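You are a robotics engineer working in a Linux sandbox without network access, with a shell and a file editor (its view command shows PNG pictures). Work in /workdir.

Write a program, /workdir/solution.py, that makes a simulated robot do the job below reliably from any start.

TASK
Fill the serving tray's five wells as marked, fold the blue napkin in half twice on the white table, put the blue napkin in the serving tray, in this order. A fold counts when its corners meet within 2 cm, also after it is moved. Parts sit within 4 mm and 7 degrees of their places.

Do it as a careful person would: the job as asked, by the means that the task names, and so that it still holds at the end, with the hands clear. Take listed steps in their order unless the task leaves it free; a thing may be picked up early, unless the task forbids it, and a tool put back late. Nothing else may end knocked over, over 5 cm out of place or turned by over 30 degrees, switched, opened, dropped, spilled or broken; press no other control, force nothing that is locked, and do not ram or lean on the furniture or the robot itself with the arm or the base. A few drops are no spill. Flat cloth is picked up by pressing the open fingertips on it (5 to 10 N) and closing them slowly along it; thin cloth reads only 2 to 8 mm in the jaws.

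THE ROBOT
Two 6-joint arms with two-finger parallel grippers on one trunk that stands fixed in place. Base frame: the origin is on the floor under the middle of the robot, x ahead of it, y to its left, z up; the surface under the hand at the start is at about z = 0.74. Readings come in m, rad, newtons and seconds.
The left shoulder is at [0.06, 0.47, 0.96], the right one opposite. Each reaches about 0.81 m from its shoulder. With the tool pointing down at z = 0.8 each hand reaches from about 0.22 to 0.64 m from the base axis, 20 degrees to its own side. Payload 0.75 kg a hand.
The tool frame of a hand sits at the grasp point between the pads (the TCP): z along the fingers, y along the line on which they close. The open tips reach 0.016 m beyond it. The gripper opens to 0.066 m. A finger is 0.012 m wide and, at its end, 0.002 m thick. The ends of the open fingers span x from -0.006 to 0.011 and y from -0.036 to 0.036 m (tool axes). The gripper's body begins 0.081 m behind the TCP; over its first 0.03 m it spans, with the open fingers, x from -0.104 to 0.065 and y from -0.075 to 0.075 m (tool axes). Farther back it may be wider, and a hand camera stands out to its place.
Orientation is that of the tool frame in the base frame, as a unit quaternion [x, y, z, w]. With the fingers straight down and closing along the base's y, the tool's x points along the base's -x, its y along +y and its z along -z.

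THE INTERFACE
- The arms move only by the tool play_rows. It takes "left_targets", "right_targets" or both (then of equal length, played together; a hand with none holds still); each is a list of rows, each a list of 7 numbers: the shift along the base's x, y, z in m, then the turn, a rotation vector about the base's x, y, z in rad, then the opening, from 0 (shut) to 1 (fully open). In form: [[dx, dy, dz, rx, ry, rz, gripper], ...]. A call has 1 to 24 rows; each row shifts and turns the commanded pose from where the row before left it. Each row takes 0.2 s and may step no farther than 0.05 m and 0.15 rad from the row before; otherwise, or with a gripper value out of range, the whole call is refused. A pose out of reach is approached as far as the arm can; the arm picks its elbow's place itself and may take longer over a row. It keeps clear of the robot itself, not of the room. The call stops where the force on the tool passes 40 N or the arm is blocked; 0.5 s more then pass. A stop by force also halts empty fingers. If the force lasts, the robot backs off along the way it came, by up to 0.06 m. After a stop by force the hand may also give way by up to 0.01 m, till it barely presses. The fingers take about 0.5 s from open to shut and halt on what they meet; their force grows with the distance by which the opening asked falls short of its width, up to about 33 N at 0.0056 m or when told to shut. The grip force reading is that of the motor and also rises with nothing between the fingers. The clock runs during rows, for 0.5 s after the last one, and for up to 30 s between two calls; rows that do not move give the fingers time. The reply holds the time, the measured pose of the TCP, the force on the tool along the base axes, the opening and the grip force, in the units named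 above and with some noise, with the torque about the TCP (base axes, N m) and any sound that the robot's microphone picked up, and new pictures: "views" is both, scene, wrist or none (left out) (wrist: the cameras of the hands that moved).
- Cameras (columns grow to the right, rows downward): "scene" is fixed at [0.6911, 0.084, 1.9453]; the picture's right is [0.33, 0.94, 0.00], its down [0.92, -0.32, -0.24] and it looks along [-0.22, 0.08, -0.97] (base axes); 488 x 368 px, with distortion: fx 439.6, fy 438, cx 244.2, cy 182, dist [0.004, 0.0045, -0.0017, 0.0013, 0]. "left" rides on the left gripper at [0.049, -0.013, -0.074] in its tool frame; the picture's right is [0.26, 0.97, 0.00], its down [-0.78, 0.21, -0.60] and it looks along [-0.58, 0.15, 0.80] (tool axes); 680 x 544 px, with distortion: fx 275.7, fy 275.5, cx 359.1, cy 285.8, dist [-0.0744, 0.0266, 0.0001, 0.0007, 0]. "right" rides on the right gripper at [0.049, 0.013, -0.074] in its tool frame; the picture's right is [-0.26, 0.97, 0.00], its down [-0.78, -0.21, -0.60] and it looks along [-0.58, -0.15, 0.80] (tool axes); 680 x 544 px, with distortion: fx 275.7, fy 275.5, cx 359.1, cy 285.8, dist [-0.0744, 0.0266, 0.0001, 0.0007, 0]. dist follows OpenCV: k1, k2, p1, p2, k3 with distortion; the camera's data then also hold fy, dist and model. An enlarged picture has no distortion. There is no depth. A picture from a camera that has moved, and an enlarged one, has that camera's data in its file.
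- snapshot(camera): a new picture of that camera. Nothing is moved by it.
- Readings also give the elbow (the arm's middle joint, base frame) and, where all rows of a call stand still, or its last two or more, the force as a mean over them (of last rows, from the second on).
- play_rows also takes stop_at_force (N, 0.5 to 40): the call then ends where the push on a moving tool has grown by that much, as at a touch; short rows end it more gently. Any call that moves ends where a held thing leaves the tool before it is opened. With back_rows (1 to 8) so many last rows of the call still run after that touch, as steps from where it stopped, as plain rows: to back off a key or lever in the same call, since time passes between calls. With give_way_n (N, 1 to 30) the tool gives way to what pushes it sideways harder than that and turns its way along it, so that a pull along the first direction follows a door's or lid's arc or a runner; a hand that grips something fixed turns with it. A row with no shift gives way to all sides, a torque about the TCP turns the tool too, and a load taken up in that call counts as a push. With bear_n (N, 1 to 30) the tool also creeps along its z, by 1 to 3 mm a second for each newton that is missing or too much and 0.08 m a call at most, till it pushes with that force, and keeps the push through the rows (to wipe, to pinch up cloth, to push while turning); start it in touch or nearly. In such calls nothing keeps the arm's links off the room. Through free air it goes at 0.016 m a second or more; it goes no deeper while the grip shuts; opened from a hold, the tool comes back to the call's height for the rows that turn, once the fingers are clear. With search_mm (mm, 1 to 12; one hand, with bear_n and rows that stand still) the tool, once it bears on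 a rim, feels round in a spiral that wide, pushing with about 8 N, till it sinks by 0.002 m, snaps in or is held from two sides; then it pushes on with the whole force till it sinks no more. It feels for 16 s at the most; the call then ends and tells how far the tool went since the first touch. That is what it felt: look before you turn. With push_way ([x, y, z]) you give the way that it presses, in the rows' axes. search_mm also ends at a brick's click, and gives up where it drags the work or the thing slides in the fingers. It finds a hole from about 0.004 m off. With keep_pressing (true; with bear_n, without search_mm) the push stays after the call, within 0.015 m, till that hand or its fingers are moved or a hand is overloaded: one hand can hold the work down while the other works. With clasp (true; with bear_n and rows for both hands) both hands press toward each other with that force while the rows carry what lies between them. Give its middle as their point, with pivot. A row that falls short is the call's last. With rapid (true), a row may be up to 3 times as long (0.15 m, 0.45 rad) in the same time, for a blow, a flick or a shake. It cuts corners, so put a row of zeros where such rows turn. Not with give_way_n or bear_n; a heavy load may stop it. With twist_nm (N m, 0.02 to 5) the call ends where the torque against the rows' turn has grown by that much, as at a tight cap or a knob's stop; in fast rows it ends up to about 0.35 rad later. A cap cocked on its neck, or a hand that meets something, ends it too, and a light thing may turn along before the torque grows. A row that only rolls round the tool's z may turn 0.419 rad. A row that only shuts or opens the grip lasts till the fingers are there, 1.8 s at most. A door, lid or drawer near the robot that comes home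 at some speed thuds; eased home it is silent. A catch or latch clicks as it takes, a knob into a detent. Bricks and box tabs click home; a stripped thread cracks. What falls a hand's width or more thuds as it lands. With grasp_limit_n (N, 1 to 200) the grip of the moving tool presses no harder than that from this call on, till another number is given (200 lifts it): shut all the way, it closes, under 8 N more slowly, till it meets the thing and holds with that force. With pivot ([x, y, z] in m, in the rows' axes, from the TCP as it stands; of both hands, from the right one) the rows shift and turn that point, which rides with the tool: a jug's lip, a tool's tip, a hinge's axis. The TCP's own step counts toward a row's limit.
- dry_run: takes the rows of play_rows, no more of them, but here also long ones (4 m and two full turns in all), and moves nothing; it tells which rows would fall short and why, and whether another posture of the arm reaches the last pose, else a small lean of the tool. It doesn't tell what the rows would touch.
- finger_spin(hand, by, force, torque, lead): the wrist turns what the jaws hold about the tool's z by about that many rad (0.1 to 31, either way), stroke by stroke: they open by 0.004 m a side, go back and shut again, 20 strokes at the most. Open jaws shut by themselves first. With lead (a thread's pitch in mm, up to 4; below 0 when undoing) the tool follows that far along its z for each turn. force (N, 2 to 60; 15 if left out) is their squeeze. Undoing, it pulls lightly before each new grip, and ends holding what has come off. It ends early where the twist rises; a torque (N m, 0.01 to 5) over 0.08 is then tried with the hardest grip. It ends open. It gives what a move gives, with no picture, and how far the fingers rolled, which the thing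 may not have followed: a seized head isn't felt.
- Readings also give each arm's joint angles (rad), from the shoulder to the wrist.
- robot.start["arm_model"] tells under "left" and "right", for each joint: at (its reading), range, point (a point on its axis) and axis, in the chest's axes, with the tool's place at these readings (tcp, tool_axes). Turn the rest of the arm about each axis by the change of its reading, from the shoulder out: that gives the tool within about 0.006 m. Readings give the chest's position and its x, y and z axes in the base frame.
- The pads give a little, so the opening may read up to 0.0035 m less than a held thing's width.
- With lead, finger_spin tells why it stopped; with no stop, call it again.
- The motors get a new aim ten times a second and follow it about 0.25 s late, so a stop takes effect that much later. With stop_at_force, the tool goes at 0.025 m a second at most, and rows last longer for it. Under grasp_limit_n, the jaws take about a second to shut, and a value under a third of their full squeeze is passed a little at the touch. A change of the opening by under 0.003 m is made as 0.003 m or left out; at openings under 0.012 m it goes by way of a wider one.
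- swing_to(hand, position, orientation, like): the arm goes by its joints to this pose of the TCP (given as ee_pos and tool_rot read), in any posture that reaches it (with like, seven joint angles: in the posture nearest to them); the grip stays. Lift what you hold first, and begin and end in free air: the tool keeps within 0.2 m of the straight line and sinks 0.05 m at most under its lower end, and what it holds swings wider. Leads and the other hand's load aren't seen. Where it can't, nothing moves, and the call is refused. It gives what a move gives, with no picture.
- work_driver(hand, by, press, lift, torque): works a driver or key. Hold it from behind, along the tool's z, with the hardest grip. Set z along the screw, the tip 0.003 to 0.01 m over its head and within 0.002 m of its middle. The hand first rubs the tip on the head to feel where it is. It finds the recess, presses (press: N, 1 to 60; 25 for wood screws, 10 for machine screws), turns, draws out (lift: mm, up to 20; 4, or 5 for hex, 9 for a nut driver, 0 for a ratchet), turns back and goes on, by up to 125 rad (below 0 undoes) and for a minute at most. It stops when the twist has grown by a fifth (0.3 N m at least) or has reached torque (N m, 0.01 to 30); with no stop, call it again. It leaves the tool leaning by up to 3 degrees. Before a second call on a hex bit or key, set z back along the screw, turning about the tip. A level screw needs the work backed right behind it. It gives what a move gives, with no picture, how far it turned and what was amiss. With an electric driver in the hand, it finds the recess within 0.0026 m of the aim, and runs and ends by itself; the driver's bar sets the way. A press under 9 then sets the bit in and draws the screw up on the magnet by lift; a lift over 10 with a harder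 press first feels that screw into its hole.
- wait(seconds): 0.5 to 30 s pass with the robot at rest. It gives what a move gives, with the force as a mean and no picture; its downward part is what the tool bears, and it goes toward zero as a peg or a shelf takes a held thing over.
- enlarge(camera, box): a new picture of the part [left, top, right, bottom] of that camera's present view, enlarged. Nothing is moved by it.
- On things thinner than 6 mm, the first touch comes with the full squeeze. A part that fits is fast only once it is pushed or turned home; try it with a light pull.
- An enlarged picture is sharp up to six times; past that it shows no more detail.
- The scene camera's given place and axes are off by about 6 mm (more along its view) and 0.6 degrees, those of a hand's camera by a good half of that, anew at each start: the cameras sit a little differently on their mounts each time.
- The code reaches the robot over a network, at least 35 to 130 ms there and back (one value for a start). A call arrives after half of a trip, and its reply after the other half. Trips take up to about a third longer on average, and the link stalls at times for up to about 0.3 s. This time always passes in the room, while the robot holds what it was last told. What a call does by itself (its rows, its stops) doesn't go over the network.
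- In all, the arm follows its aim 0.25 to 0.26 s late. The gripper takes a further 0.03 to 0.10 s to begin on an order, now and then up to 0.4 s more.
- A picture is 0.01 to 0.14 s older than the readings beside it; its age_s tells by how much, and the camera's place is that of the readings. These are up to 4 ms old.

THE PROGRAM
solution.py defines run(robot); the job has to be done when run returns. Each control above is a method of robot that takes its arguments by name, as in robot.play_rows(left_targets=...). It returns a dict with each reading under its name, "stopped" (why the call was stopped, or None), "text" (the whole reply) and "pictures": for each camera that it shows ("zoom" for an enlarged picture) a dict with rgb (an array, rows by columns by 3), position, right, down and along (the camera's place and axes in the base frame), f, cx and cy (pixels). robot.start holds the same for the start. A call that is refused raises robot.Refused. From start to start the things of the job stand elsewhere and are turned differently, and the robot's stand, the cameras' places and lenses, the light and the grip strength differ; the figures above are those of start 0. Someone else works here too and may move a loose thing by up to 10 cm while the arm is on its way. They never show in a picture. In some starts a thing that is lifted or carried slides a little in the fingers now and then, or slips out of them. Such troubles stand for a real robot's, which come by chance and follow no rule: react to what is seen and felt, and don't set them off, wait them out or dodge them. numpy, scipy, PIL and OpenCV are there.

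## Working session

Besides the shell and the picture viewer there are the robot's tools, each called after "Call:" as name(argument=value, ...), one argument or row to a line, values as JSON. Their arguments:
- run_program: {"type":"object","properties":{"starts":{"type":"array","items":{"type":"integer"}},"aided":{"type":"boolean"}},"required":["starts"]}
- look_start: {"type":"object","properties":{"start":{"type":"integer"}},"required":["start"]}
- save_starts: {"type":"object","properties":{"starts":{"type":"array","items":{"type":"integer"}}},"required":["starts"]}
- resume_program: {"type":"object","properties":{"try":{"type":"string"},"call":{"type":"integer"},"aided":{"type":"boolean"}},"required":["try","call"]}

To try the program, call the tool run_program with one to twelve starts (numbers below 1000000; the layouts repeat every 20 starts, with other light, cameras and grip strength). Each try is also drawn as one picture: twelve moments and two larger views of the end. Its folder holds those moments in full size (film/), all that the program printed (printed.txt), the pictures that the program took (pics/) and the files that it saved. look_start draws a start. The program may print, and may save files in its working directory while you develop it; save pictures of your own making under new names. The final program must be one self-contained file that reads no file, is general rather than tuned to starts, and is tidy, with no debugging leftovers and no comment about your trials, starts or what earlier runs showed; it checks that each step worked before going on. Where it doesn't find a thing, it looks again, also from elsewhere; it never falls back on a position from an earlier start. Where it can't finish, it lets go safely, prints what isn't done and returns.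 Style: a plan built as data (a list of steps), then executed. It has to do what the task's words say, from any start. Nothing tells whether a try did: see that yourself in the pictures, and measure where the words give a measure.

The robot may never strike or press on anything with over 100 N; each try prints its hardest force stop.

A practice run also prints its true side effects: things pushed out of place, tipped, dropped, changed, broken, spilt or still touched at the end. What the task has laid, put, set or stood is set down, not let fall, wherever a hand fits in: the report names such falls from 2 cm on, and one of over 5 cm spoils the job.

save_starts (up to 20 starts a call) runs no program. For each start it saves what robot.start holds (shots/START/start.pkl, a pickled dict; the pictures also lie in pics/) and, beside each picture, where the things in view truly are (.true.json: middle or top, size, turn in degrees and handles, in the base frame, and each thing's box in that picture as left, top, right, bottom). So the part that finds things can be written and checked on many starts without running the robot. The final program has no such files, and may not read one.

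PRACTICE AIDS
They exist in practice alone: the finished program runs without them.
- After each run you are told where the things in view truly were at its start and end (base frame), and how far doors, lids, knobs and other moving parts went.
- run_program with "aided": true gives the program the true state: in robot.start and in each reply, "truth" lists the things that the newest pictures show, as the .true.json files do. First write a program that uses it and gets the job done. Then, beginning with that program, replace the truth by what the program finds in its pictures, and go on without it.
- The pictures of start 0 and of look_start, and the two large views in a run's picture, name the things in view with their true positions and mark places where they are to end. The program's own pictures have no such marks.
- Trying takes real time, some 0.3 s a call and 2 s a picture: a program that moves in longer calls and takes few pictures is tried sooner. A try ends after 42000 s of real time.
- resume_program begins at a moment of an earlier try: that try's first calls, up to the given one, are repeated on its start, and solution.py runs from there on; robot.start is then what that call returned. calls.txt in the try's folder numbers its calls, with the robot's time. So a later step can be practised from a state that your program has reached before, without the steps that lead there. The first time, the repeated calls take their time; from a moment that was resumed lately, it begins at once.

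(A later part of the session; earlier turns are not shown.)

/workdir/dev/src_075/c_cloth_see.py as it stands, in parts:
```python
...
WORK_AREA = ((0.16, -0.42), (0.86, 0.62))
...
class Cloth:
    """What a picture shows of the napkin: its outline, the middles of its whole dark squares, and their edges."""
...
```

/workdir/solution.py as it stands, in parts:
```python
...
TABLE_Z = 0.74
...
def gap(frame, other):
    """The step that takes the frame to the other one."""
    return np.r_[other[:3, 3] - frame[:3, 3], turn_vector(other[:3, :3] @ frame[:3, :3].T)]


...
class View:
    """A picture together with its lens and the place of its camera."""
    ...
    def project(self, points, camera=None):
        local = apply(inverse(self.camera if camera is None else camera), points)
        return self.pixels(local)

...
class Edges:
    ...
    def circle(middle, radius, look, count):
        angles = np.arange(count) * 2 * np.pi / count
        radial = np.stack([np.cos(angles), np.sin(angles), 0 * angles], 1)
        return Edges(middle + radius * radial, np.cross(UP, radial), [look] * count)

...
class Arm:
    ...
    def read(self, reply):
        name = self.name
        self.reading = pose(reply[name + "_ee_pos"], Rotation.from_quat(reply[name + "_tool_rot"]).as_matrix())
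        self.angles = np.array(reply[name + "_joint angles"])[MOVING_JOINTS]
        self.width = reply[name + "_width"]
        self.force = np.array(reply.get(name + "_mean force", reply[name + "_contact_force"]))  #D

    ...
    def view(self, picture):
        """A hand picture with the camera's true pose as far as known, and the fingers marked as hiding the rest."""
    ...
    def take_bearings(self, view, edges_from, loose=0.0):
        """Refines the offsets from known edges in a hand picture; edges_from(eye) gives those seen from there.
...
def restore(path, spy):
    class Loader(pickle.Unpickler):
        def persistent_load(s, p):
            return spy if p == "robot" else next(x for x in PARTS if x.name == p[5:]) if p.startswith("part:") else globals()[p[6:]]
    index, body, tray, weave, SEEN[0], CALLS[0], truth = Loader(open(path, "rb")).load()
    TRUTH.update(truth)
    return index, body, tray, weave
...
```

View /workdir/dev/t.png

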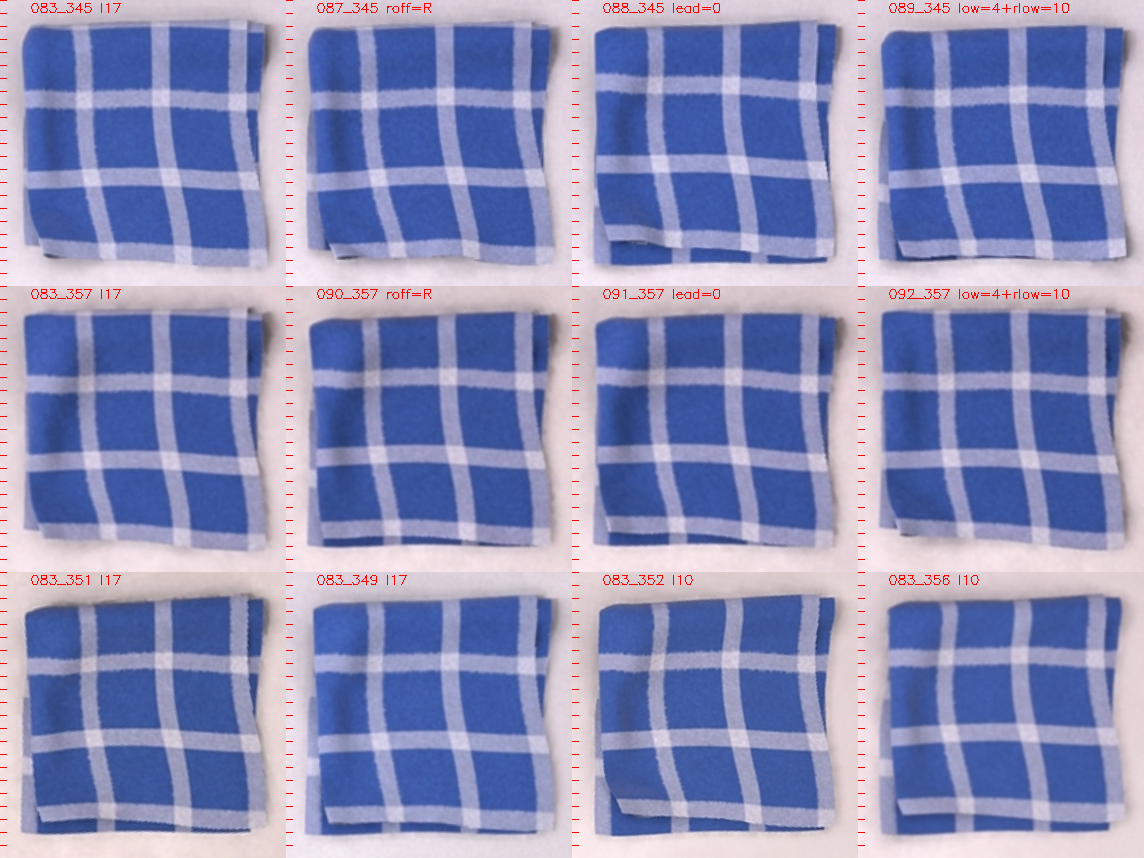

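```bash
cd /workdir && cat dev/tw.py; python3 dev/tw.py 076; python3 dev/tw.py 077; python3 dev/tw.py 083
```

```text
"""tow summary: tw.py RUN [v]"""
import sys,re,glob
for d in sorted(glob.glob(f'/workdir/runs/{sys.argv[1]}_start*'),key=lambda x:int(x.split('start')[-1])):
    t=open(d+'/log.txt').read(); s=int(d.split('start')[-1]); t=t[t.rfind('STEP lay the'):]
    m=re.findall(r'TOWED (\d+) tip (\[.*?\]) plan (\S+) is (\S+) len (\S+) z (\S+) spread (\S+) w (\S+)',t)
    f=re.search(r'FINAL (.*)',t); room=re.search(r'room (.*)',t)
    print(s,'L%d'%(s%20),'room',room and room.group(1),'lag',*[int(x[3])-int(x[2]) for x in m],'| spr',*[x[6] for x in m],'| w',*[x[7] for x in m[::3]],'|',f and f.group(1).replace(',',''),*re.findall(r'TROUBLE.*|CRASH.*',t))
    if len(sys.argv)>2:
        for x in m: print('    ',*x)
300 L0 room 35 70 lag 0 1 11 29 25 23 15 | spr 10 10 10 10 12 11 12 | w 3.5 3.0 3.2 | seated 5 margins [44 -12] [21 37] sides [185 184] off [25 -10] turn 15
301 L1 room 37 70 lag 1 8 10 2 3 4 3 | spr 11 10 10 11 11 13 11 | w 4.1 2.9 3.5 | seated 5 margins [51 26] [36 12] sides [177 183] off [10 -1] turn 6
302 L2 room 36 70 lag 0 0 2 -5 -3 -1 0 | spr 12 12 12 13 18 17 18 | w 4.0 3.7 3.7 | seated 5 margins [54 20] [40 26] sides [181 188] off [2 -7] turn 2
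303 L3 room 37 70 lag 2 6 9 9 8 11 11 | spr 15 15 16 14 19 17 18 | w 3.2 2.4 2.8 | seated 5 margins [62 27] [15 3] sides [178 188] off [21 -6] turn 11
305 L5 room 35 70 lag 3 0 0 7 8 8 6 | spr 20 19 19 19 19 19 19 | w 2.9 2.9 2.9 | seated 5 margins [39 0] [45 33] sides [185 187] off [7 -15] turn 6
309 L9 room 38 70 lag 1 3 0 -5 -3 -4 -2 | spr 17 17 17 17 16 17 16 | w 4.2 4.2 4.2 | seated 5 margins [47 19] [45 25] sides [190 184] off [-2 -4] turn 2
311 L11 room 34 70 lag 0 -14 -11 4 -2 -5 -5 | spr 14 13 13 14 18 15 16 | w 4.2 2.4 2.4 | seated 5 margins [40 23] [45 14] sides [187 192] off [-6 -1] turn -4
313 L13 room 33 70 lag -1 -4 -6 -6 -8 -6 -6 | spr 12 11 11 12 11 17 17 | w 4.9 1.8 1.8 | seated 5 margins [32 16] [59 23] sides [181 186] off [-7 -11] turn -4
314 L14 room 35 170 lag 1 8 21 13 6 -1 4 | spr 9 9 10 11 18 15 13 | w 3.3 3.0 3.0 | seated 5 margins [42 36] [44 2] sides [184 181] off [13 -11] turn 5
318 L18 room 36 70 lag -1 4 5 -3 -2 -1 1 | spr 10 9 10 9 10 11 12 | w 4.0 3.6 3.7 | seated 5 margins [47 15] [49 30] sides [180 185] off [6 -7] turn 3
319 L19 room 36 70 lag 0 -2 4 17 13 13 8 | spr 10 12 12 12 14 15 13 | w 4.8 3.8 4.0 | seated 5 margins [39 0] [32 33] sides [184 191] off [13 -11] turn 8
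367 L7 room 36 168 lag -2 1 8 -2 -16 -13 -8 | spr 8 9 9 13 23 16 22 | w 2.7 2.7 2.7 | seated 5 margins [55 10] [35 17] sides [184 193] off [-10 -3] turn -5
320 L0 room 42 70 lag 2 1 7 26 20 20 14 | spr 8 8 8 9 18 11 10 | w 3.4 2.8 3.1 | seated 5 margins [63 -4] [11 31] sides [184 183] off [31 4] turn 12
321 L1 room 42 70 lag 1 1 4 0 6 5 3 | spr 10 10 10 10 11 10 12 | w 3.9 2.3 2.3 | seated 5 margins [45 39] [46 1] sides [178 185] off [10 15] turn 5
323 L3 room 40 70 lag 0 0 4 5 7 7 5 | spr 10 9 10 9 14 12 12 | w 3.2 3.0 3.0 | seated 5 margins [44 31] [35 4] sides [180 186] off [12 4] turn 7
324 L4 room 41 70 lag 1 5 1 4 5 6 4 | spr 7 8 8 8 9 8 10 | w 4.3 2.5 2.5 | seated 5 margins [41 29] [48 2] sides [183 182] off [6 13] turn 7
326 L6 room 46 70 lag 3 1 5 2 7 7 4 | spr 9 9 10 8 11 12 14 | w 3.5 2.4 2.4 | seated 5 margins [41 30] [46 1] sides [179 186] off [7 13] turn 9
328 L8 room 41 70 lag 2 5 8 4 10 13 15 | spr 18 17 17 18 19 17 17 | w 4.4 4.2 4.2 | seated 5 margins [49 30] [33 2] sides [173 181] off [14 14] turn 17
330 L10 room 44 118 lag 3 3 4 5 6 10 11 | spr 9 10 10 10 10 12 13 | w 5.6 4.8 4.8 | seated 5 margins [42 14] [22 21] sides [187 174] off [-1 12] turn 20
334 L14 room 46 159 lag 0 -1 22 16 12 13 11 | spr 11 11 12 16 14 16 19 | w 4.0 3.7 3.7 | seated 5 margins [77 23] [23 1] sides [181 187] off [15 0] turn 13
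335 L15 room 43 70 lag 2 3 5 14 7 6 5 | spr 10 10 10 10 20 13 11 | w 3.9 3.4 3.7 | seated 5 margins [67 14] [32 29] sides [181 182] off [16 5] turn 3
337 L17 room 42 70 lag 0 -3 -2 13 5 6 5 | spr 11 10 10 12 16 15 12 | w 4.9 2.7 2.7 | seated 5 margins [60 16] [35 26] sides [184 182] off [10 6] turn 4
339 L19 room 45 70 lag 1 0 2 10 5 6 3 | spr 10 11 10 10 20 13 13 | w 4.4 3.7 3.7 | seated 5 margins [58 17] [37 27] sides [184 185] off [10 3] turn 2
387 L7 room 43 170 lag 1 15 21 14 26 15 12 | spr 10 9 10 15 14 17 17 | w 4.9 2.3 2.3 | seated 5 margins [51 12] [31 9] sides [179 186] off [14 15] turn 14
340 L0 room 45 104 lag 0 0 2 18 11 11 6 | spr 10 9 9 9 12 11 10 | w 3.9 3.6 3.9 | seated 5 margins [52 13] [49 35] sides [180 180] off [9 -5] turn -2
342 L2 room 40 70 lag 1 -3 -5 -12 -13 -12 -8 | spr 12 12 12 12 11 12 12 | w 3.3 3.2 3.3 | seated 5 margins [29 2] [47 31] sides [178 186] off [-13 -4] turn -10
345 L5 room 43 105 lag 2 -2 -3 -2 0 -1 -2 | spr 25 25 24 24 24 25 29 | w 3.1 2.7 2.7 | seated 5 margins [36 21] [54 20] sides [179 185] off [-6 2] turn -10
349 L9 room 41 70 lag 0 0 -6 -8 -7 -4 -4 | spr 12 13 12 11 12 12 11 | w 3.7 3.3 3.5 | seated 5 margins [37 22] [55 20] sides [181 183] off [-5 8] turn -4
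351 L11 room 45 99 lag 4 4 8 15 11 11 10 | spr 10 10 10 9 10 10 8 | w 4.6 2.4 2.4 | seated 5 margins [63 16] [40 33] sides [180 180] off [15 3] turn -1
352 L12 room 41 70 lag 2 -1 -1 -10 -8 -5 -3 | spr 8 8 8 10 18 18 19 | w 5.0 2.6 2.6 | seated 5 margins [39 18] [54 27] sides [183 187] off [-9 3] turn -2
353 L13 room 39 70 lag 2 1 3 5 3 3 5 | spr 11 10 10 10 10 12 11 | w 2.5 2.3 2.3 | seated 5 margins [45 15] [46 21] sides [183 183] off [2 -3] turn 5
354 L14 room None lag | spr | w | None TROUBLE the folded napkin is not caught
356 L16 room 40 70 lag 1 0 2 -4 -3 -1 -1 | spr 12 12 12 12 18 15 15 | w 4.3 3.8 3.8 | seated 5 margins [48 13] [49 29] sides [186 185] off [-6 -5] turn -1
357 L17 room 44 107 lag 2 0 -1 11 8 6 1 | spr 24 24 25 24 25 23 25 | w 4.8 4.4 4.8 | seated 5 margins [44 15] [47 34] sides [180 182] off [3 -1] turn -7
358 L18 room 40 99 lag -1 -5 -7 -20 -18 -15 -11 | spr 18 17 16 17 18 17 18 | w 3.2 3.2 3.5 | seated 5 margins [27 24] [53 1] sides [183 183] off [-17 0] turn -10
407 L7 room 41 162 lag -1 -20 -30 -28 -15 -22 -17 | spr 14 15 17 18 15 17 16 | w 3.7 3.5 4.2 | seated 5 margins [61 -9] [1 25] sides [186 189] off [-30 -8] turn -16
```

```bash
cd /workdir && ls runs/077_start320 | head -30 | tr '\n' ' '; f=$(ls runs/077_start320/*.py 2>/dev/null | head -1); echo $f; sed -n '/^def towing_heights/,/^def crosses/p' $f; sed -n '/^def bay_frame/,/let_go/p' $f; cat dev/t107.py; python3 dev/tw.py 083 v | sed -n '/^340/,/^342/p;/^345/,/^349/p'
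```

```text
calls.pkl calls.txt ck_0.pkl ck_144.pkl ck_174.pkl ck_185.pkl ck_213.pkl ck_231.pkl ck_35.pkl ck_48.pkl ck_5.pkl ck_62.pkl ck_94.pkl film film.png kept.pkl log.txt pics printed.txt solution.py start.pkl runs/077_start320/solution.py
def towing_heights(tray, frames):
    """How high the leading corner has to be at each frame for the napkin to pass over the rim and the parts."""
    ways = np.r_[0, np.cumsum(np.linalg.norm(np.diff([frame[:3, 3] for frame in frames], axis=0), axis=1))]
    needs = np.full(len(frames), 0.07)
    for index, frame in enumerate(frames):
        for part in tray.tops:
            aside, ahead, height = apply(inverse(frame), tray.top(part)[:3, 3])
            if abs(aside) < 0.1 + part.radius and abs(ahead + 0.02) < 0.04 + part.radius:
                needs[index] = max(needs[index], min(0.17, height + 0.04 + 0.7 * abs(aside)))
    heights = (needs - 0.7 * abs(ways - ways[:, None])).max(1)
    return np.minimum(heights, np.minimum(0.035 + 1.2 * ways, FLOOR_TOP + 0.012 + 0.9 * (ways[-1] - ways)))


def crosses_wells(tray):
def bay_frame(tray):
    """The frame of the napkin's place in the tray, with y along the diagonal on which it comes in.

    That one runs to the left, and toward the wells if they lie on the near side, or else away from the robot.
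    A napkin that passes over the wells keeps away from the tall glass.
    """
    wells_near = tray.frame[0, 1] < -np.sqrt(0.5)
    yaw = wrap(4 * heading(tray.frame[:3, 0])) / 4 + np.pi / 4 * (1 if wells_near else -1)
    return flat(apply(tray.frame, BAY_MIDDLE + 0.025 * X * crosses_wells(tray)), yaw)


def lay_in_tray(body, tray):
    """Nips the folded napkin where all its layers join, lifts that corner and tows the rest after it into the tray."""
    arm = body.left
    for depth in CORNER_DEPTHS:
        tray.survey(body)
        square = see_square(body, 0.0); spread("before carry")
        frame, _ = square.box(); note("stack", ints(frame[:2, 3]), ints(square.box()[1]), np.degrees(heading(frame[:3, 0])))
        ahead = unit(frame[:3, 1] - frame[:3, 0])
        anchor = square.border(frame[:3, 3], ahead, 0.02) - depth * ahead
        hold = nip(anchor, ahead, depth + 0.018, astride(arm, anchor, heading(ahead) - np.pi / 2, 0).tool, 0.157, 0.005)
        if pinch(body, square.edges[(square.edges.points - anchor) @ ahead < -0.01], {arm: hold}, 4, 0.022):
            break
    else:
        raise Trouble("the folded napkin is not caught")
    start = flat(apply(arm.tool, TIP), heading(ahead) - np.pi / 2)
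    frames = towing(start, bay_frame(tray) @ pose(Y * ((anchor - frame[:3, 3]) @ ahead - V["short"])))
    tools = [arm.leaning(tip_at(apply(each, UP * height), each @ pose(axes=pointing_down(0))), spare=0.008)
             for each, height in zip(frames, towing_heights(tray, frames))]
    note("room", round(1e3 * min(tray.clearance(apply(tool, hand_points(0))) for tool in tools[:-3])), ints(towing_heights(tray, frames).max()))
    tools = [raised(arm.tool, 0.02)] + tools; towed(arm, start, 0)
    for way in np.array_split(np.arange(len(tools)), V["tows"]):
        body.travel({arm: [tools[index] for index in way]}, step=0.02, views="wrist"); towed(arm, frames[way[-1] - 1], way[-1])
        check_hold([arm])
    let_go(body, arm, frames[-1][:3, 1], 0.04)
import runpy, numpy as np, re, cv2, pickle, sys
m=runpy.run_path('solution.py'); globals().update({k:v for k,v in m.items() if not k.startswith('__')})
T=[eval(x) for x in re.findall(r'serving tray (\[.*?\]) \[0.3,', open('dev/layouts.txt').read())]
Yw=[float(x) for x in re.findall(r'serving tray .* \[0.3, 0.33, 0.032\] (\S+)', open('dev/layouts.txt').read())]
L=TOWED_LENGTH
ims=[]
for i in (0,5,19,11,1,2,9,3,7,14,13,18):
    tr=flat(T[i],np.radians(Yw[i])); im=np.full((420,330,3),255,np.uint8)
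    px=lambda p:np.int32(np.c_[(np.atleast_2d(p)[:,0]-0.18)*500,(0.62-np.atleast_2d(p)[:,1])*500])
    cv2.polylines(im,[px(apply(tr,np.c_[CORNER_SIGNS*TRAY_HALF,np.zeros(4)]))],True,(0,60,120),1)
    cv2.polylines(im,[px(apply(tr,BAY_MIDDLE+np.c_[CORNER_SIGNS*BAY_HALF,np.zeros(4)]))],True,(0,60,120),1)
    for p in PARTS: cv2.circle(im,tuple(px(apply(tr,[p.well_x,WELL_Y,0]))[0].tolist()),int(p.radius*500),(0,0,255),-1)
    st=flat([0.455,-0.01],np.radians(8+45))@pose(0.097*Y)
    yaw=wrap(4*np.radians(Yw[i]))/4+(np.pi/4 if tr[0,1]<-0.7 else -np.pi/4)
    ty=Tray(); ty.frame=tr; en=bay_frame(ty)@pose(0.1*Y)
    fr=towing(st,en); sh=np.array([[0,0.032,0],[0.13,-0.097,0],[0,-0.227,0],[-0.13,-0.097,0]])
    for f in fr[::4]+fr[-1:]: cv2.polylines(im,[px(apply(f,sh))],True,(255,170,170),1)
    cv2.polylines(im,[px(np.array([f[:3,3] for f in fr]))],False,(0,140,0),2)
    cv2.polylines(im,[px(np.array([apply(f,-L*Y) for f in fr]))],False,(0,0,0),1)
    far=max(np.linalg.norm(f[:2,3]-[0.06,0.47]) for f in fr)
    cv2.line(im,(17,0),(17,420),(150,150,150)); cv2.putText(im,f'{i} far {far:.2f} n {len(fr)}',(30,410),0,0.5,(0,0,0)); ims.append(im)
cv2.imwrite('dev/t.png',np.vstack([np.hstack(ims[k:k+4]) for k in (0,4,8)]))
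340 L0 room 45 104 lag 0 0 2 18 11 11 6 | spr 10 9 9 9 12 11 10 | w 3.9 3.6 3.9 | seated 5 margins [52 13] [49 35] sides [180 180] off [9 -5] turn -2
     0 [395, 63, 4] 142 142 210 2 10 3.9
     8 [479, 121, 72] 100 100 181 2 9 3.6
     17 [577, 163, 73] 64 66 183 2 9 3.6
     26 [635, 248, 75] 59 77 193 2 9 3.6
     34 [678, 330, 70] 62 73 190 2 12 3.6
     42 [646, 409, 103] 87 98 178 8 11 3.6
     50 [552, 414, 21] 124 130 202 8 10 3.9
342 L2 room 40 70 lag 1 -3 -5 -12 -13 -12 -8 | spr 12 12 12 12 11 12 12 | w 3.3 3.2 3.3 | seated 5 margins [29 2] [47 31] sides [178 186] off [-13 -4] turn -10
345 L5 room 43 105 lag 2 -2 -3 -2 0 -1 -2 | spr 25 25 24 24 24 25 29 | w 3.1 2.7 2.7 | seated 5 margins [36 21] [54 20] sides [179 185] off [-6 2] turn -10
     0 [374, 36, 4] 148 150 204 1 25 3.1
     7 [442, 101, 72] 110 108 176 2 25 2.7
     15 [507, 167, 71] 82 79 179 2 24 2.7
     23 [536, 254, 72] 77 75 179 2 24 2.7
     31 [554, 347, 71] 78 78 192 1 24 2.7
     39 [548, 439, 107] 87 86 163 7 25 2.7
     47 [461, 462, 17] 119 117 192 7 29 2.7
349 L9 room 41 70 lag 0 0 -6 -8 -7 -4 -4 | spr 12 13 12 11 12 12 11 | w 3.7 3.3 3.5 | seated 5 margins [37 22] [55 20] sides [181 183] off [-5 8] turn -4
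```

```bash
cd /workdir && sed -n '/STEP lay the/,$p' runs/083_start354/log.txt | grep -v '^\[' | cut -c1-170; ls runs/083_start354/pics | grep png | tail -22 | tr '\n' ' '; for r in 076 077 083; do for d in runs/${r}_*; do sed -n '/STEP lay the/,/TOWED/p' $d/log.txt | grep -A1 "stack" >/dev/null; sed -n '/STEP lay the/,/TOWED/p' $d/log.txt | grep "bearings left" | awk '{printf "%s/%s/%s ", $3,$4,$5}'; echo -n "| "; done; echo; done; cat src/c_cloth_see.py | sed -n 1,110p
```

```text
STEP lay the napkin in the tray 138
    tray fit 278 0.65 [  2.    1.6 -23.2   0.    0.  -16.7]
    seated? butter pot 0.61 [-3.4  0.3]
    seated? dip pot 0.54 [-5.6  0.3]
    seated? salt shaker 0.56 [-0.1  0.9]
    seated? pepper shaker 0.57 [ 2.3 -0.4]
    seated? juice glass 0.37 [-6.1  0.1]
    square [183, 181]
SPREAD before carry 22 [[10, -17, 2], [0, 3, 1], [0, -3, 1], [1, -19, 1]] at [567, -78] top 0.761 0.27
    stack [467, -17] [183, 181] 14.931411657767757
    bearings left 35 0.3 3.3 [ 4.5  5.8 -0.2  2.   0.8  5.6] [3.3 4.3 1.4]
    tray fit 288 0.68 [ 0.7  0.7 -1.   0.   0.   6.6]
    seated? butter pot 0.6 [-3.5  0.4]
    seated? dip pot 0.53 [-5.8  0.1]
    seated? salt shaker 0.56 [-0.3  1.2]
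    seated? pepper shaker 0.55 [1.4 0.7]
    seated? juice glass 0.37 [-6.5  0.1]
    square [182, 180]
SPREAD before carry 22 [[10, -17, 2], [0, 3, 1], [0, -3, 1], [1, -19, 1]] at [567, -78] top 0.761 0.27
    stack [467, -17] [182, 180] 14.93139799738942
    bearings left 15 0.12 2.4 [ 4.2  3.3  0.3  0.9 -0.7  5.4] [3.  2.5 1.3]
    tray fit 284 0.67 [ 0.7  0.8 -0.1  0.   0.   6.4]
    seated? butter pot 0.61 [-3.5  0.3]
    seated? dip pot 0.52 [-5.7  0.3]
    seated? salt shaker 0.56 [-0.1  1.2]
    seated? pepper shaker 0.55 [1.4 0.8]
    seated? juice glass 0.36 [-6.5  0.1]
    square [182, 180]
SPREAD before carry 22 [[10, -17, 2], [0, 3, 1], [0, -3, 1], [1, -19, 1]] at [567, -78] top 0.761 0.27
    stack [466, -16] [182, 180] 14.03628804628091
    bearings left 27 0.23 3.0 [ 5.6  3.6 -0.4  1.6  0.5  4.9] [4.1 2.7 1.2]
    tray fit 285 0.67 [0.7 0.8 0.1 0.  0.  6.5]
    seated? butter pot 0.61 [-3.7  0.4]
    seated? dip pot 0.52 [-5.8  0.1]
    seated? salt shaker 0.56 [-0.1  1.2]
    seated? pepper shaker 0.55 [1.4 0.6]
    seated? juice glass 0.36 [-6.5  0.1]
    square [182, 180]
SPREAD before carry 22 [[10, -17, 2], [0, 3, 1], [0, -3, 1], [1, -19, 1]] at [567, -78] top 0.761 0.27
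    stack [467, -17] [182, 180] 14.958636791799433
    bearings left 22 0.19 2.6 [ 5.   3.   0.1  1.  -0.2  4.1] [3.6 2.3 1. ]
TROUBLE the folded napkin is not caught
165_scene.png 166_zoom.png 168_scene.png 169_zoom.png 171_scene.png 172_zoom.png 173_left.png 175_scene.png 176_zoom.png 178_scene.png 179_zoom.png 180_left.png 182_scene.png 183_zoom.png 185_scene.png 186_zoom.png 187_left.png 189_scene.png 190_zoom.png 192_scene.png 193_zoom.png 194_left.png 86/0.72/0.9 | 90/0.76/2.7 | 88/0.71/1.9 | 82/0.74/3.3 | 78/0.63/2.0 | 81/0.7/3.5 | 69/0.57/0.8 | 90/0.77/2.6 | 95/0.84/1.3 | 88/0.71/3.0 | 87/0.72/0.6 | 83/0.72/2.2 | 
83/0.75/1.0 | 81/0.72/2.8 | 78/0.62/2.3 | 90/0.73/2.2 | 90/0.85/0.8 | 98/0.79/1.8 | 88/0.79/0.8 | 87/0.76/2.3 | 101/0.84/1.2 | 86/0.74/2.5 | 80/0.67/0.8 | 93/0.78/2.4 | 
88/0.73/0.9 | 95/0.74/2.3 | 85/0.67/2.0 | 92/0.72/2.0 | 100/0.82/1.1 | 81/0.75/2.1 | 90/0.73/2.7 | 35/0.3/3.3 15/0.12/2.4 27/0.23/3.0 22/0.19/2.6 | 96/0.77/2.2 | 77/0.66/2.8 | 92/0.7/2.9 | 76/0.65/2.3 | 


# ---------------------------------------------------------------- seeing the napkin

CHECK_LOOK = (0.85, 0.52, 0.17, 0.25)
CHECK_PITCH, STRIPE, CHECKS = 0.0603, 0.0133, 6
HALF_SIDE = CHECKS * CHECK_PITCH / 2
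WORK_AREA = ((0.16, -0.42), (0.86, 0.62))


class Map:
    """A picture redrawn as seen from straight above, on a level plane; rows run along x and columns along y."""

    def __init__(self, view, low, high, height, cell=0.001):
        self.low, self.cell, self.height = np.array(low[:2], float), cell, height
        axes = [np.arange(a, b, cell) for a, b in zip(low[:2], high[:2])]
        self.points = grid(*axes, [height]).reshape(len(axes[0]), len(axes[1]), 3)
        pixels = view.project(self.points)
        self.seen = view.sees(pixels, 0)
        self.rgb = view.colour(pixels, 0.5) * self.seen[..., None]
        bright = self.rgb[self.seen] if self.seen.any() else np.ones((1, 3))
        self.white = np.median(bright[bright.min(1) >= np.percentile(bright.min(1), 85)], 0)
        self.shade = self.rgb / np.maximum(self.white, 1)

    def place(self, columns_rows):
        cells = np.asarray(columns_rows, float).reshape(-1, 2)[:, ::-1]
        return np.c_[self.low + cells * self.cell, np.full(len(cells), self.height)]

    def cells(self, points):
        return ((np.asarray(points)[..., :2] - self.low) / self.cell)[..., ::-1]

    def blueness(self):
        red, _, blue = np.moveaxis(self.shade, -1, 0)
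        return (blue - red) / (blue + red + 0.1)


def check_edges(plan):
    """The outlines of the napkin's dark squares."""
    dark = plan.blueness() > 0.27
    red = cv2.GaussianBlur(plan.shade[..., 0], (0, 0), 0.8)
    slope = np.stack(np.gradient(cv2.GaussianBlur(red, (0, 0), 1.2))[::-1], -1)
    edges = Edges()
    for outline in cv2.findContours(dark.astype(np.uint8), cv2.RETR_LIST, cv2.CHAIN_APPROX_NONE)[0]:
        if cv2.contourArea(outline) * plan.cell ** 2 < 4e-4:
            continue
        cells = outline[::8, 0].astype(np.float32)
        outward = unit(sample(slope, cells))
        offsets = np.arange(-4, 4.1, 0.25)
        rise = np.maximum(np.gradient(sample(red, cells[:, None] + outward[:, None] * offsets[:, None]), axis=1), 0)
        weights = np.maximum(rise - 0.5 * rise.max(1, keepdims=True), 0) + 1e-9
        cells = cells + outward * ((weights * offsets).sum(1) / weights.sum(1))[:, None]
        across = np.c_[outward[:, ::-1], np.zeros(len(cells))]
        edges += Edges(plan.place(cells), np.cross(UP, across), [CHECK_LOOK] * len(cells))[rise.sum(1) > 0.2]
    return edges


def flat(point, yaw):
    """A frame on the table."""
    return pose([point[0], point[1], TABLE_Z], turn(UP * yaw))


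def on_table(points):
    return points * [1, 1, 0] + UP * TABLE_Z


def rigid_fit(points, places):
    """The level shift and turn that take the points closest to the places."""
    a, b = points - points.mean(0), places - places.mean(0)
    rotation = turn(UP * np.arctan2(np.cross(a, b)[:, 2].sum(), (a * b)[:, :2].sum()))
    return pose(places.mean(0) - rotation @ points.mean(0), rotation)


class Cloth:
    """What a picture shows of the napkin: its outline, the middles of its whole dark squares, and their edges."""

    def __init__(self, view, height, area):
        self.plan = plan = Map(view, *area, height)
        self.blue = blue = cv2.GaussianBlur(plan.blueness(), (0, 0), 1.0) * (plan.shade[..., 2] > 0.3)
        squares = cv2.morphologyEx((blue > 0.27).astype(np.uint8), cv2.MORPH_OPEN, np.ones((5, 5)))
        near_squares = cv2.dilate(squares, np.ones((45, 45)))
        cloth = cv2.morphologyEx((blue > 0.045) * near_squares, cv2.MORPH_CLOSE, np.ones((5, 5)))
        labels, count = ndimage.label(cv2.morphologyEx(cloth, cv2.MORPH_OPEN, np.ones((3, 3))))
        darks = ndimage.sum(blue > 0.27, labels, np.arange(count + 1))
        if darks[1:].max(initial=0) * plan.cell ** 2 < 0.003:
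            raise Trouble("the napkin is not in sight")
        mask = ndimage.binary_fill_holes(labels == 1 + darks[1:].argmax())
        contours, _ = cv2.findContours(mask.astype(np.uint8), cv2.RETR_EXTERNAL, cv2.CHAIN_APPROX_NONE)
        self.outline = plan.place(contours[0])
        self.edges = check_edges(plan)
        red = cv2.GaussianBlur(plan.shade[..., 0], (0, 0), 0.8)
        dark = mask & (red < (np.median(red[mask & (blue > 0.27)]) + np.median(red[mask & (blue < 0.2)])) / 2)
        dark = cv2.morphologyEx(dark.astype(np.uint8), cv2.MORPH_OPEN, np.ones((7, 7)))
        _, _, stats, middles = cv2.connectedComponentsWithStats(dark)
        sizes = stats[:, cv2.CC_STAT_AREA] * (plan.cell / (CHECK_PITCH - STRIPE)) ** 2
        self.squares = plan.place(middles[(sizes > 0.8) & (sizes < 1.25)])

    def box(self):
        """The frame of the smallest rectangle round the outline, turned by 45 degrees at most, and its sides."""
        corners = cv2.boxPoints(cv2.minAreaRect(self.outline[:, :2].astype(np.float32)))
        frame = flat(corners.mean(0), wrap(4 * heading(corners[1] - corners[0])) / 4)
        return frame, np.ptp(apply(inverse(frame), self.outline), axis=0)[:2]

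    def border(self, point, outward, width=0.015):
        """The outline's outermost place on the line through the point."""
        offsets = self.outline - point
        reach = offsets[abs(offsets @ np.cross(UP, outward)) < width] @ outward
        if not len(reach):
            raise Trouble("the napkin's border is hidden")
        return point + outward * np.median(reach[reach > reach.max() - 0.006])
```

```bash
cd /workdir && python3 dev/mont.py 3 440 083_354/173_left 083_354/172 083_353/$(ls runs/083_start353/pics | grep left.png | tail -11 | head -1 | cut -c1-8); sed -n '/^class View/,/^class Edges/p;/^class Edges/,$p' src/a_geom.py
```

```text
class View:
    """A picture together with its lens and the place of its camera."""

    def __init__(self, picture):
        self.rgb = np.asarray(picture["rgb"], np.float32)
        self.size = np.array(self.rgb.shape[1::-1])
        axes = np.stack([picture["right"], picture["down"], picture["along"]], 1)
        self.camera = pose(picture["position"], Rotation.from_matrix(axes).as_matrix())
        self.focal = np.array([picture["f"], picture.get("fy", picture["f"])])
        self.middle = np.array([picture["cx"], picture["cy"]])
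        self.dist = np.array(picture.get("dist", np.zeros(5)), float)
        self.hidden = np.zeros(self.rgb.shape[:2], np.uint8)
        self.whites = np.percentile(self.rgb[::4, ::4], 95, axis=(0, 1))
        self.white = self.whites[1]
        self._blurred = {}

    def project(self, points, camera=None):
        local = apply(inverse(self.camera if camera is None else camera), points)
        return self.pixels(local)

    def pixels(self, local):
        depth = np.maximum(local[..., 2], 0.3 * np.linalg.norm(local, axis=-1))
        x, y = local[..., 0] / depth, local[..., 1] / depth
        k1, k2, p1, p2, k3 = self.dist
        r = x * x + y * y
        gain = 1 + r * (k1 + r * (k2 + r * k3))
        bent = np.stack([x * gain + 2 * p1 * x * y + p2 * (r + 2 * x * x),
                         y * gain + p1 * (r + 2 * y * y) + 2 * p2 * x * y], -1)
        return bent * self.focal + self.middle

    def on_plane(self, pixels, height, camera=None):
        camera = self.camera if camera is None else camera
        flat = (np.asarray(pixels, float).reshape(-1, 1, 2) - self.middle) / self.focal
        flat = cv2.undistortPoints(flat, np.eye(3), self.dist).reshape(-1, 2)
        rays = np.c_[flat, np.ones(len(flat))] @ camera[:3, :3].T
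        return camera[:3, 3] + rays * ((height - camera[2, 3]) / rays[:, 2:])

    def sees(self, pixels, margin=3):
        inside = ((pixels > margin) & (pixels < self.size - 1 - margin)).all(-1)
        index = np.clip(pixels, 0, self.size - 1).astype(int)
        return inside & (self.hidden[index[..., 1], index[..., 0]] == 0)

    def colour(self, pixels, blur=0.7):
        if blur not in self._blurred:
            self._blurred[blur] = cv2.GaussianBlur(self.rgb, (0, 0), blur)
        return sample(self._blurred[blur], pixels)


def sample(image, pixels):
    """The image's values at these pixel positions, interpolated."""
    flat = np.asarray(pixels, np.float32).reshape(-1, 2)
    padded = np.pad(flat, ((0, -len(flat) % 1024 or 1024 * (len(flat) == 0)), (0, 0))).reshape(-1, 1024, 2)
    values = cv2.remap(image, padded, None, cv2.INTER_LINEAR, borderMode=cv2.BORDER_REPLICATE)
    return values.reshape(-1, *image.shape[2:])[:len(flat)].reshape(*np.shape(pixels)[:-1], *image.shape[2:])


class Edges:
class Edges:
    """Points on a thing's edges, each with its direction and its look.

    A look is the change of log colour from the edge's left to its right, then the least brightness of its lighter
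    side as a share of the picture's white.
    """

    def __init__(self, points=(), tangents=(), looks=()):
        self.points, self.tangents = np.reshape(points, (-1, 3)), np.reshape(tangents, (-1, 3))
        self.looks = np.reshape(looks, (-1, 4))

    def __len__(self):
        return len(self.points)

    def __add__(self, other):
        return Edges(np.r_[self.points, other.points], np.r_[self.tangents, other.tangents],
                     np.r_[self.looks, other.looks])

    def __getitem__(self, index):
        return Edges(self.points[index], self.tangents[index], self.looks[index])

    def moved(self, frame):
        return Edges(apply(frame, self.points), self.tangents @ frame[:3, :3].T, self.looks)

    @staticmethod
    def line(start, end, look, count):
        start, end = np.array(start, float), np.array(end, float)
        shares = (np.arange(count)[:, None] + 1) / (count + 1)
        return Edges(start + shares * (end - start), [unit(end - start)] * count, [look] * count)

    @staticmethod
    def circle(middle, radius, look, count):
        angles = np.arange(count) * 2 * np.pi / count
        radial = np.stack([np.cos(angles), np.sin(angles), 0 * angles], 1)
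        return Edges(middle + radius * radial, np.cross(UP, radial), [look] * count)

    def in_picture(self, view, camera):
        """Pixel positions, and the unit normals that point to each edge's right."""
        pixels = view.project(self.points, camera)
        along = unit(view.project(self.points + 1e-4 * self.tangents, camera) - pixels)
        return pixels, np.stack([-along[:, 1], along[:, 0]], 1)


def likeness(view, left, right, looks):
    """Near 1 where the colours left and right of an edge have the expected look, 0 or less where they don't."""
    seen, expected = np.log((right + 8) / (left + 8)), looks[..., :3]
    dot = np.einsum("...i,...i", seen, expected)
    power = (expected ** 2).sum(-1)
    astray = np.maximum(np.einsum("...i,...i", seen, seen) - dot ** 2 / power, 0) / power
    score = np.clip(dot / power, -0.3, 1.0) - 1.5 * np.minimum(np.sqrt(astray), 0.4) * (dot > 0)
    light = np.maximum(left[..., 1], right[..., 1]) >= looks[..., 3] * view.white
    return np.where(light, score, np.minimum(score, 0))


def locate_edges(view, edges, camera, radius):
    """Where each edge lies in the picture, sought along its normal; also which were in view and which were found."""
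    pixels, normals = edges.in_picture(view, camera)
    offsets = np.arange(-radius - 2, radius + 2.01, 0.5)
    colours = view.colour(pixels[:, None] + normals[:, None] * offsets[:, None])
    score = likeness(view, colours[:, :-8], colours[:, 8:], edges.looks[:, None])
    slope = np.maximum(((colours[:, 6:-2] - colours[:, 2:-6]) * unit(edges.looks[:, None, :3])).sum(-1), 0)
    offsets = offsets[4:-4]
    merit = np.maximum(score, 0) * np.sqrt(slope) * np.exp(-0.5 * (offsets / (radius + 1)) ** 2)
    best = merit.argmax(1)
    near = slope * (abs(offsets - offsets[best][:, None]) <= 2)
    weights = np.maximum(near - 0.6 * near.max(1, keepdims=True), 0) + 1e-9 * (offsets == offsets[best][:, None])
    shift = (weights * offsets).sum(1) / weights.sum(1)
    visible = view.sees(pixels + 3 * normals) & view.sees(pixels - 3 * normals)
    found = visible & (score[np.arange(len(best)), best] > 0.25) & (abs(shift) < radius - 0.25)
    return pixels + normals * shift[:, None], normals, visible, found


class Fit:
    """Parameters refined till a model's edges lie on those of a picture.

    edges_at(parameters) gives the edges and camera_at(parameters) the camera's pose among them. The parameters are
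    scaled so that each is expected to be about 1 or less, and are held toward zero by that much.
    """

    def __init__(self, view, edges_at, camera_at, guess, radii=(8, 5, 3, 3)):
        x = np.array(guess, float)
        for radius in radii:
            targets, normals, visible, found = locate_edges(view, edges_at(x), camera_at(x), radius)

            def misfit(y):
                return ((view.project(edges_at(y).points, camera_at(y)) - targets) * normals).sum(1)[found]

            errors = misfit(x)
            slopes = np.stack([(misfit(x + 1e-3 * row) - errors) * 1e3 for row in np.eye(len(x))], 1)
            for _ in range(4):
                weights = 1 / (1 + (errors / (0.25 * radius)) ** 2) / 1.5 ** 2
                normal = slopes.T @ (slopes * weights[:, None]) + np.eye(len(x))
                x -= np.linalg.solve(normal, slopes.T @ (weights * errors) + x)
                errors = misfit(x)
        self.x, self.covariance = x, np.linalg.inv(normal)
        self.count = int((abs(errors) < 1.2).sum())
        self.share = self.count / max(visible.sum(), 1)


def best_camera(view, edges, camera, pivot, steps, width):
    """Of the camera's poses after these steps about the pivot, the one under which the edges match best."""
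    edges = edges[view.sees(view.project(edges.points, camera), -20)]
    if len(edges) < 10:
        return camera
    edges = edges[::len(edges) // 200 + 1]
    _, normals = edges.in_picture(view, camera)
    scores = []
    for chunk in np.array_split(steps, len(steps) // 400 + 1):
        turns = Rotation.from_rotvec(chunk[:, 3:]).as_matrix()
        places = pivot + chunk[:, :3] + turns @ (camera[:3, 3] - pivot)
        pixels = view.pixels((edges.points - places[:, None]) @ (turns @ camera[:3, :3]))
        left, right = (view.colour(pixels + side * width * normals, width / 2) for side in (-1, 1))
        scores.append((likeness(view, left, right, edges.looks) * view.sees(pixels)).sum(1))
    return nudged(camera, steps[np.concatenate(scores).argmax()], pivot)
```

View /workdir/dev/t.png

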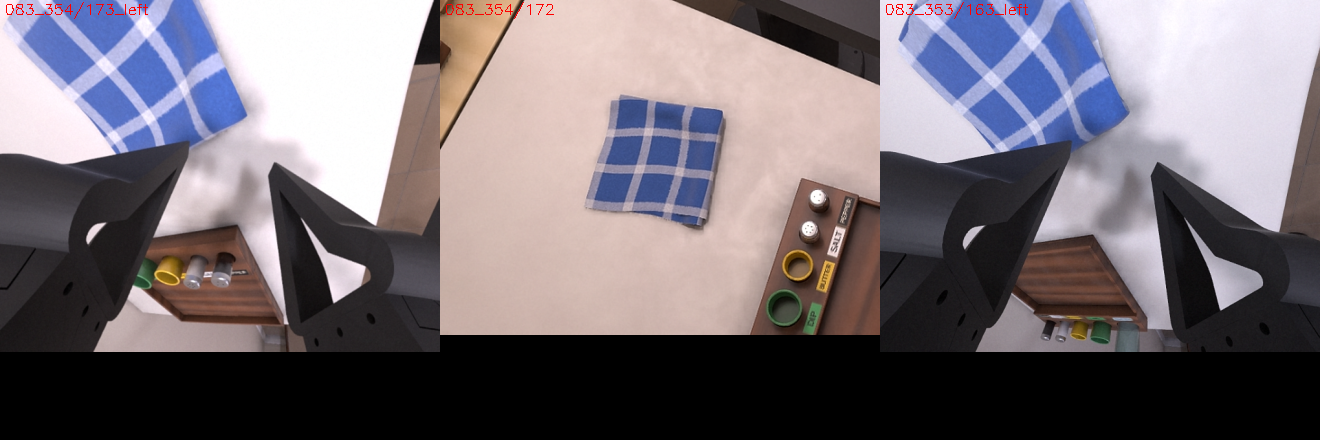

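```bash
cd /workdir && sed -n '/^def see_napkin/,/^class Weave/p' src/c_cloth_see.py | head -30; grep -n "take_bearings" src/*.py; cat > dev/t113.py <<'E'
import sys,re,glob,cv2,json,runpy,numpy as np,pickle
m=runpy.run_path('/workdir/solution.py',run_name='solution'); G=m['restore'].__globals__; G.update(m); globals().update({k:v for k,v in m.items() if not k.startswith('__')})
def load(f):
    j=json.load(open(f[:-3]+'json')); j['rgb']=cv2.imread(f)[...,::-1]; return j
d='/workdir/runs/083_start354/'
index,body,tray,weave=restore(d+'ck_138.pkl',None)
calls=[]; f=open(d+'calls.pkl','rb')
while True:
    try: calls.append(pickle.load(f))
    except EOFError: break
z=View(load(d+'pics/172_zoom.png')); z.camera[:3,3]+=body.scene_shift; sq=Cloth(z,TABLE_Z+0.007,WORK_AREA)
pic=load(d+'pics/173_left.png'); arm=body.left
best=min((c for c in calls[138:] if 'left_ee_pos' in c[2]),key=lambda c:np.linalg.norm(np.array(c[2]['left_ee_pos'])-pic['position'])); arm.read(best[2]); print(arm.reading[:3,3],np.degrees(arm.angles))
print('offsets/spread',arm.offsets/arm.SPREAD,'sd',np.sqrt(np.diag(arm.covariance))/arm.SPREAD)
import copy
for infl in (0,0.2,0.35,0.5,1):
    a=copy.deepcopy(arm); a.covariance=a.covariance+np.diag((infl*a.SPREAD)**2); t0=a.tool
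    print(infl,a.take_bearings(a.view(pic),lambda eye:sq.edges,0.002) is not None,1e3*gap(t0,a.tool))
v=arm.view(pic); im=cv2.imread(d+'pics/173_left.png')
for p in v.project(sq.edges.points): cv2.circle(im,tuple(np.int32(p).tolist()),1,(0,0,255),-1)
cv2.imwrite('/workdir/dev/t.png',im[:300,:450])
E
python3 dev/t113.py; grep "bearings left" runs/083_start354/log.txt | tail -12 | head -8
```

```text
def see_napkin(body, height):
    """The napkin in an enlarged scene picture, taken to lie at this height over the table."""
    outline = Cloth(body.scene_view(), TABLE_Z + height, WORK_AREA).outline[:, :2]
    middle, half = (outline.min(0) + outline.max(0)) / 2, np.maximum(np.ptp(outline, axis=0) / 2 + 0.04, 0.2)
    view = body.scene_view(grid(*np.transpose([middle - half, middle + half]), [TABLE_Z]))
    return Cloth(view, TABLE_Z + height, (middle - half - 0.05, middle + half + 0.05))
src/b_arm.py:245:    def take_bearings(self, view, edges_from, loose=0.0):
src/e_fill.py:127:            moved = arm.take_bearings(view, self.edges_from, slide)
src/f_fold.py:48:        if arm.take_bearings(body.hand_view(arm), lambda eye: edges, 0.002 * (hover > 0.02)) is None:
[0.3 0.1 0.9] [ 56.2  31.6  84.8  -3.9  55.8 118.9]
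offsets/spread [ 0.1 -0.1 -0.3 -0.5 -0.3 -0.3 -0.2  0.2  0.2 -1.  -0.9  0.1  0.6 -0.6 -0.2 -0.1] sd [0.7 0.2 0.2 0.1 0.1 0.3 0.3 0.3 0.8 0.2 0.2 1.  0.2 0.2 0.5 0.7]
    bearings left 91 0.65 2.4 [ 2.8  0.8  1.7 -2.3 -1.6  5.3] [2.1 0.7 1.3]
0 True [ 0.9  0.6  1.6 -2.8 -3.8 -0.9]
    bearings left 86 0.62 1.6 [ 2.4  1.2  2.3 -5.6 -0.5  7. ] [0.5 0.5 0.5]
0.2 True [ 2.   1.1  2.2 -6.  -2.7  3.3]
    bearings left 86 0.62 1.3 [ 2.7  1.5  2.7 -7.6  2.9  6.6] [0.3 0.3 0. ]
0.35 True [ 2.5  1.7  2.5 -8.   0.7  4.3]
    bearings left 90 0.65 1.3 [ 3.1  1.8  3.1 -9.4  6.8  5.6] [ 0.2  0.2 -0.1]
0.5 True [ 2.9  2.1  3.  -9.8  4.6  3.7]
    bearings left 98 0.71 1.2 [  4.1   2.5   4.4 -12.5  16.8   2.6] [ 0.1  0.1 -0.1]
1 True [  4.1   3.    4.2 -12.8  14.7   0.8]
    bearings left 57 0.98 0.8 [-0.2 -0.3  0.3  1.6 -1.  -1.8] [-0.1 -0.1 -0.3]
    bearings left 57 1.0 0.2 [ 0.2 -0.3 -0.   0.1 -0.1  0. ] [ 0.1 -0.1  0. ]
    bearings left 53 1.0 0.5 [-0.1 -0.3  0.1  1.1 -0.7 -1.1] [-0.  -0.1 -0.2]
    bearings left 52 1.0 0.6 [-0.2 -0.3 -0.1  1.1 -0.9 -1.4] [-0.1 -0.1 -0.2]
    bearings left 53 1.0 0.5 [-0.5  0.1  0.2  1.1 -0.5 -0.7] [-0.2  0.  -0.1]
    bearings left 51 0.96 0.3 [-0.  -0.1  0.1  0.7 -0.5 -0.4] [-0.  -0.1 -0.1]
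    bearings left 51 1.0 0.3 [-0.   0.2  0.3  0.1 -0.4  0.9] [-0.   0.1  0.1]
    bearings left 497 1.0 1.3 [-0.  -0.8  0.1  0.4  2.9  2.6] [0. 0. 0.]
```

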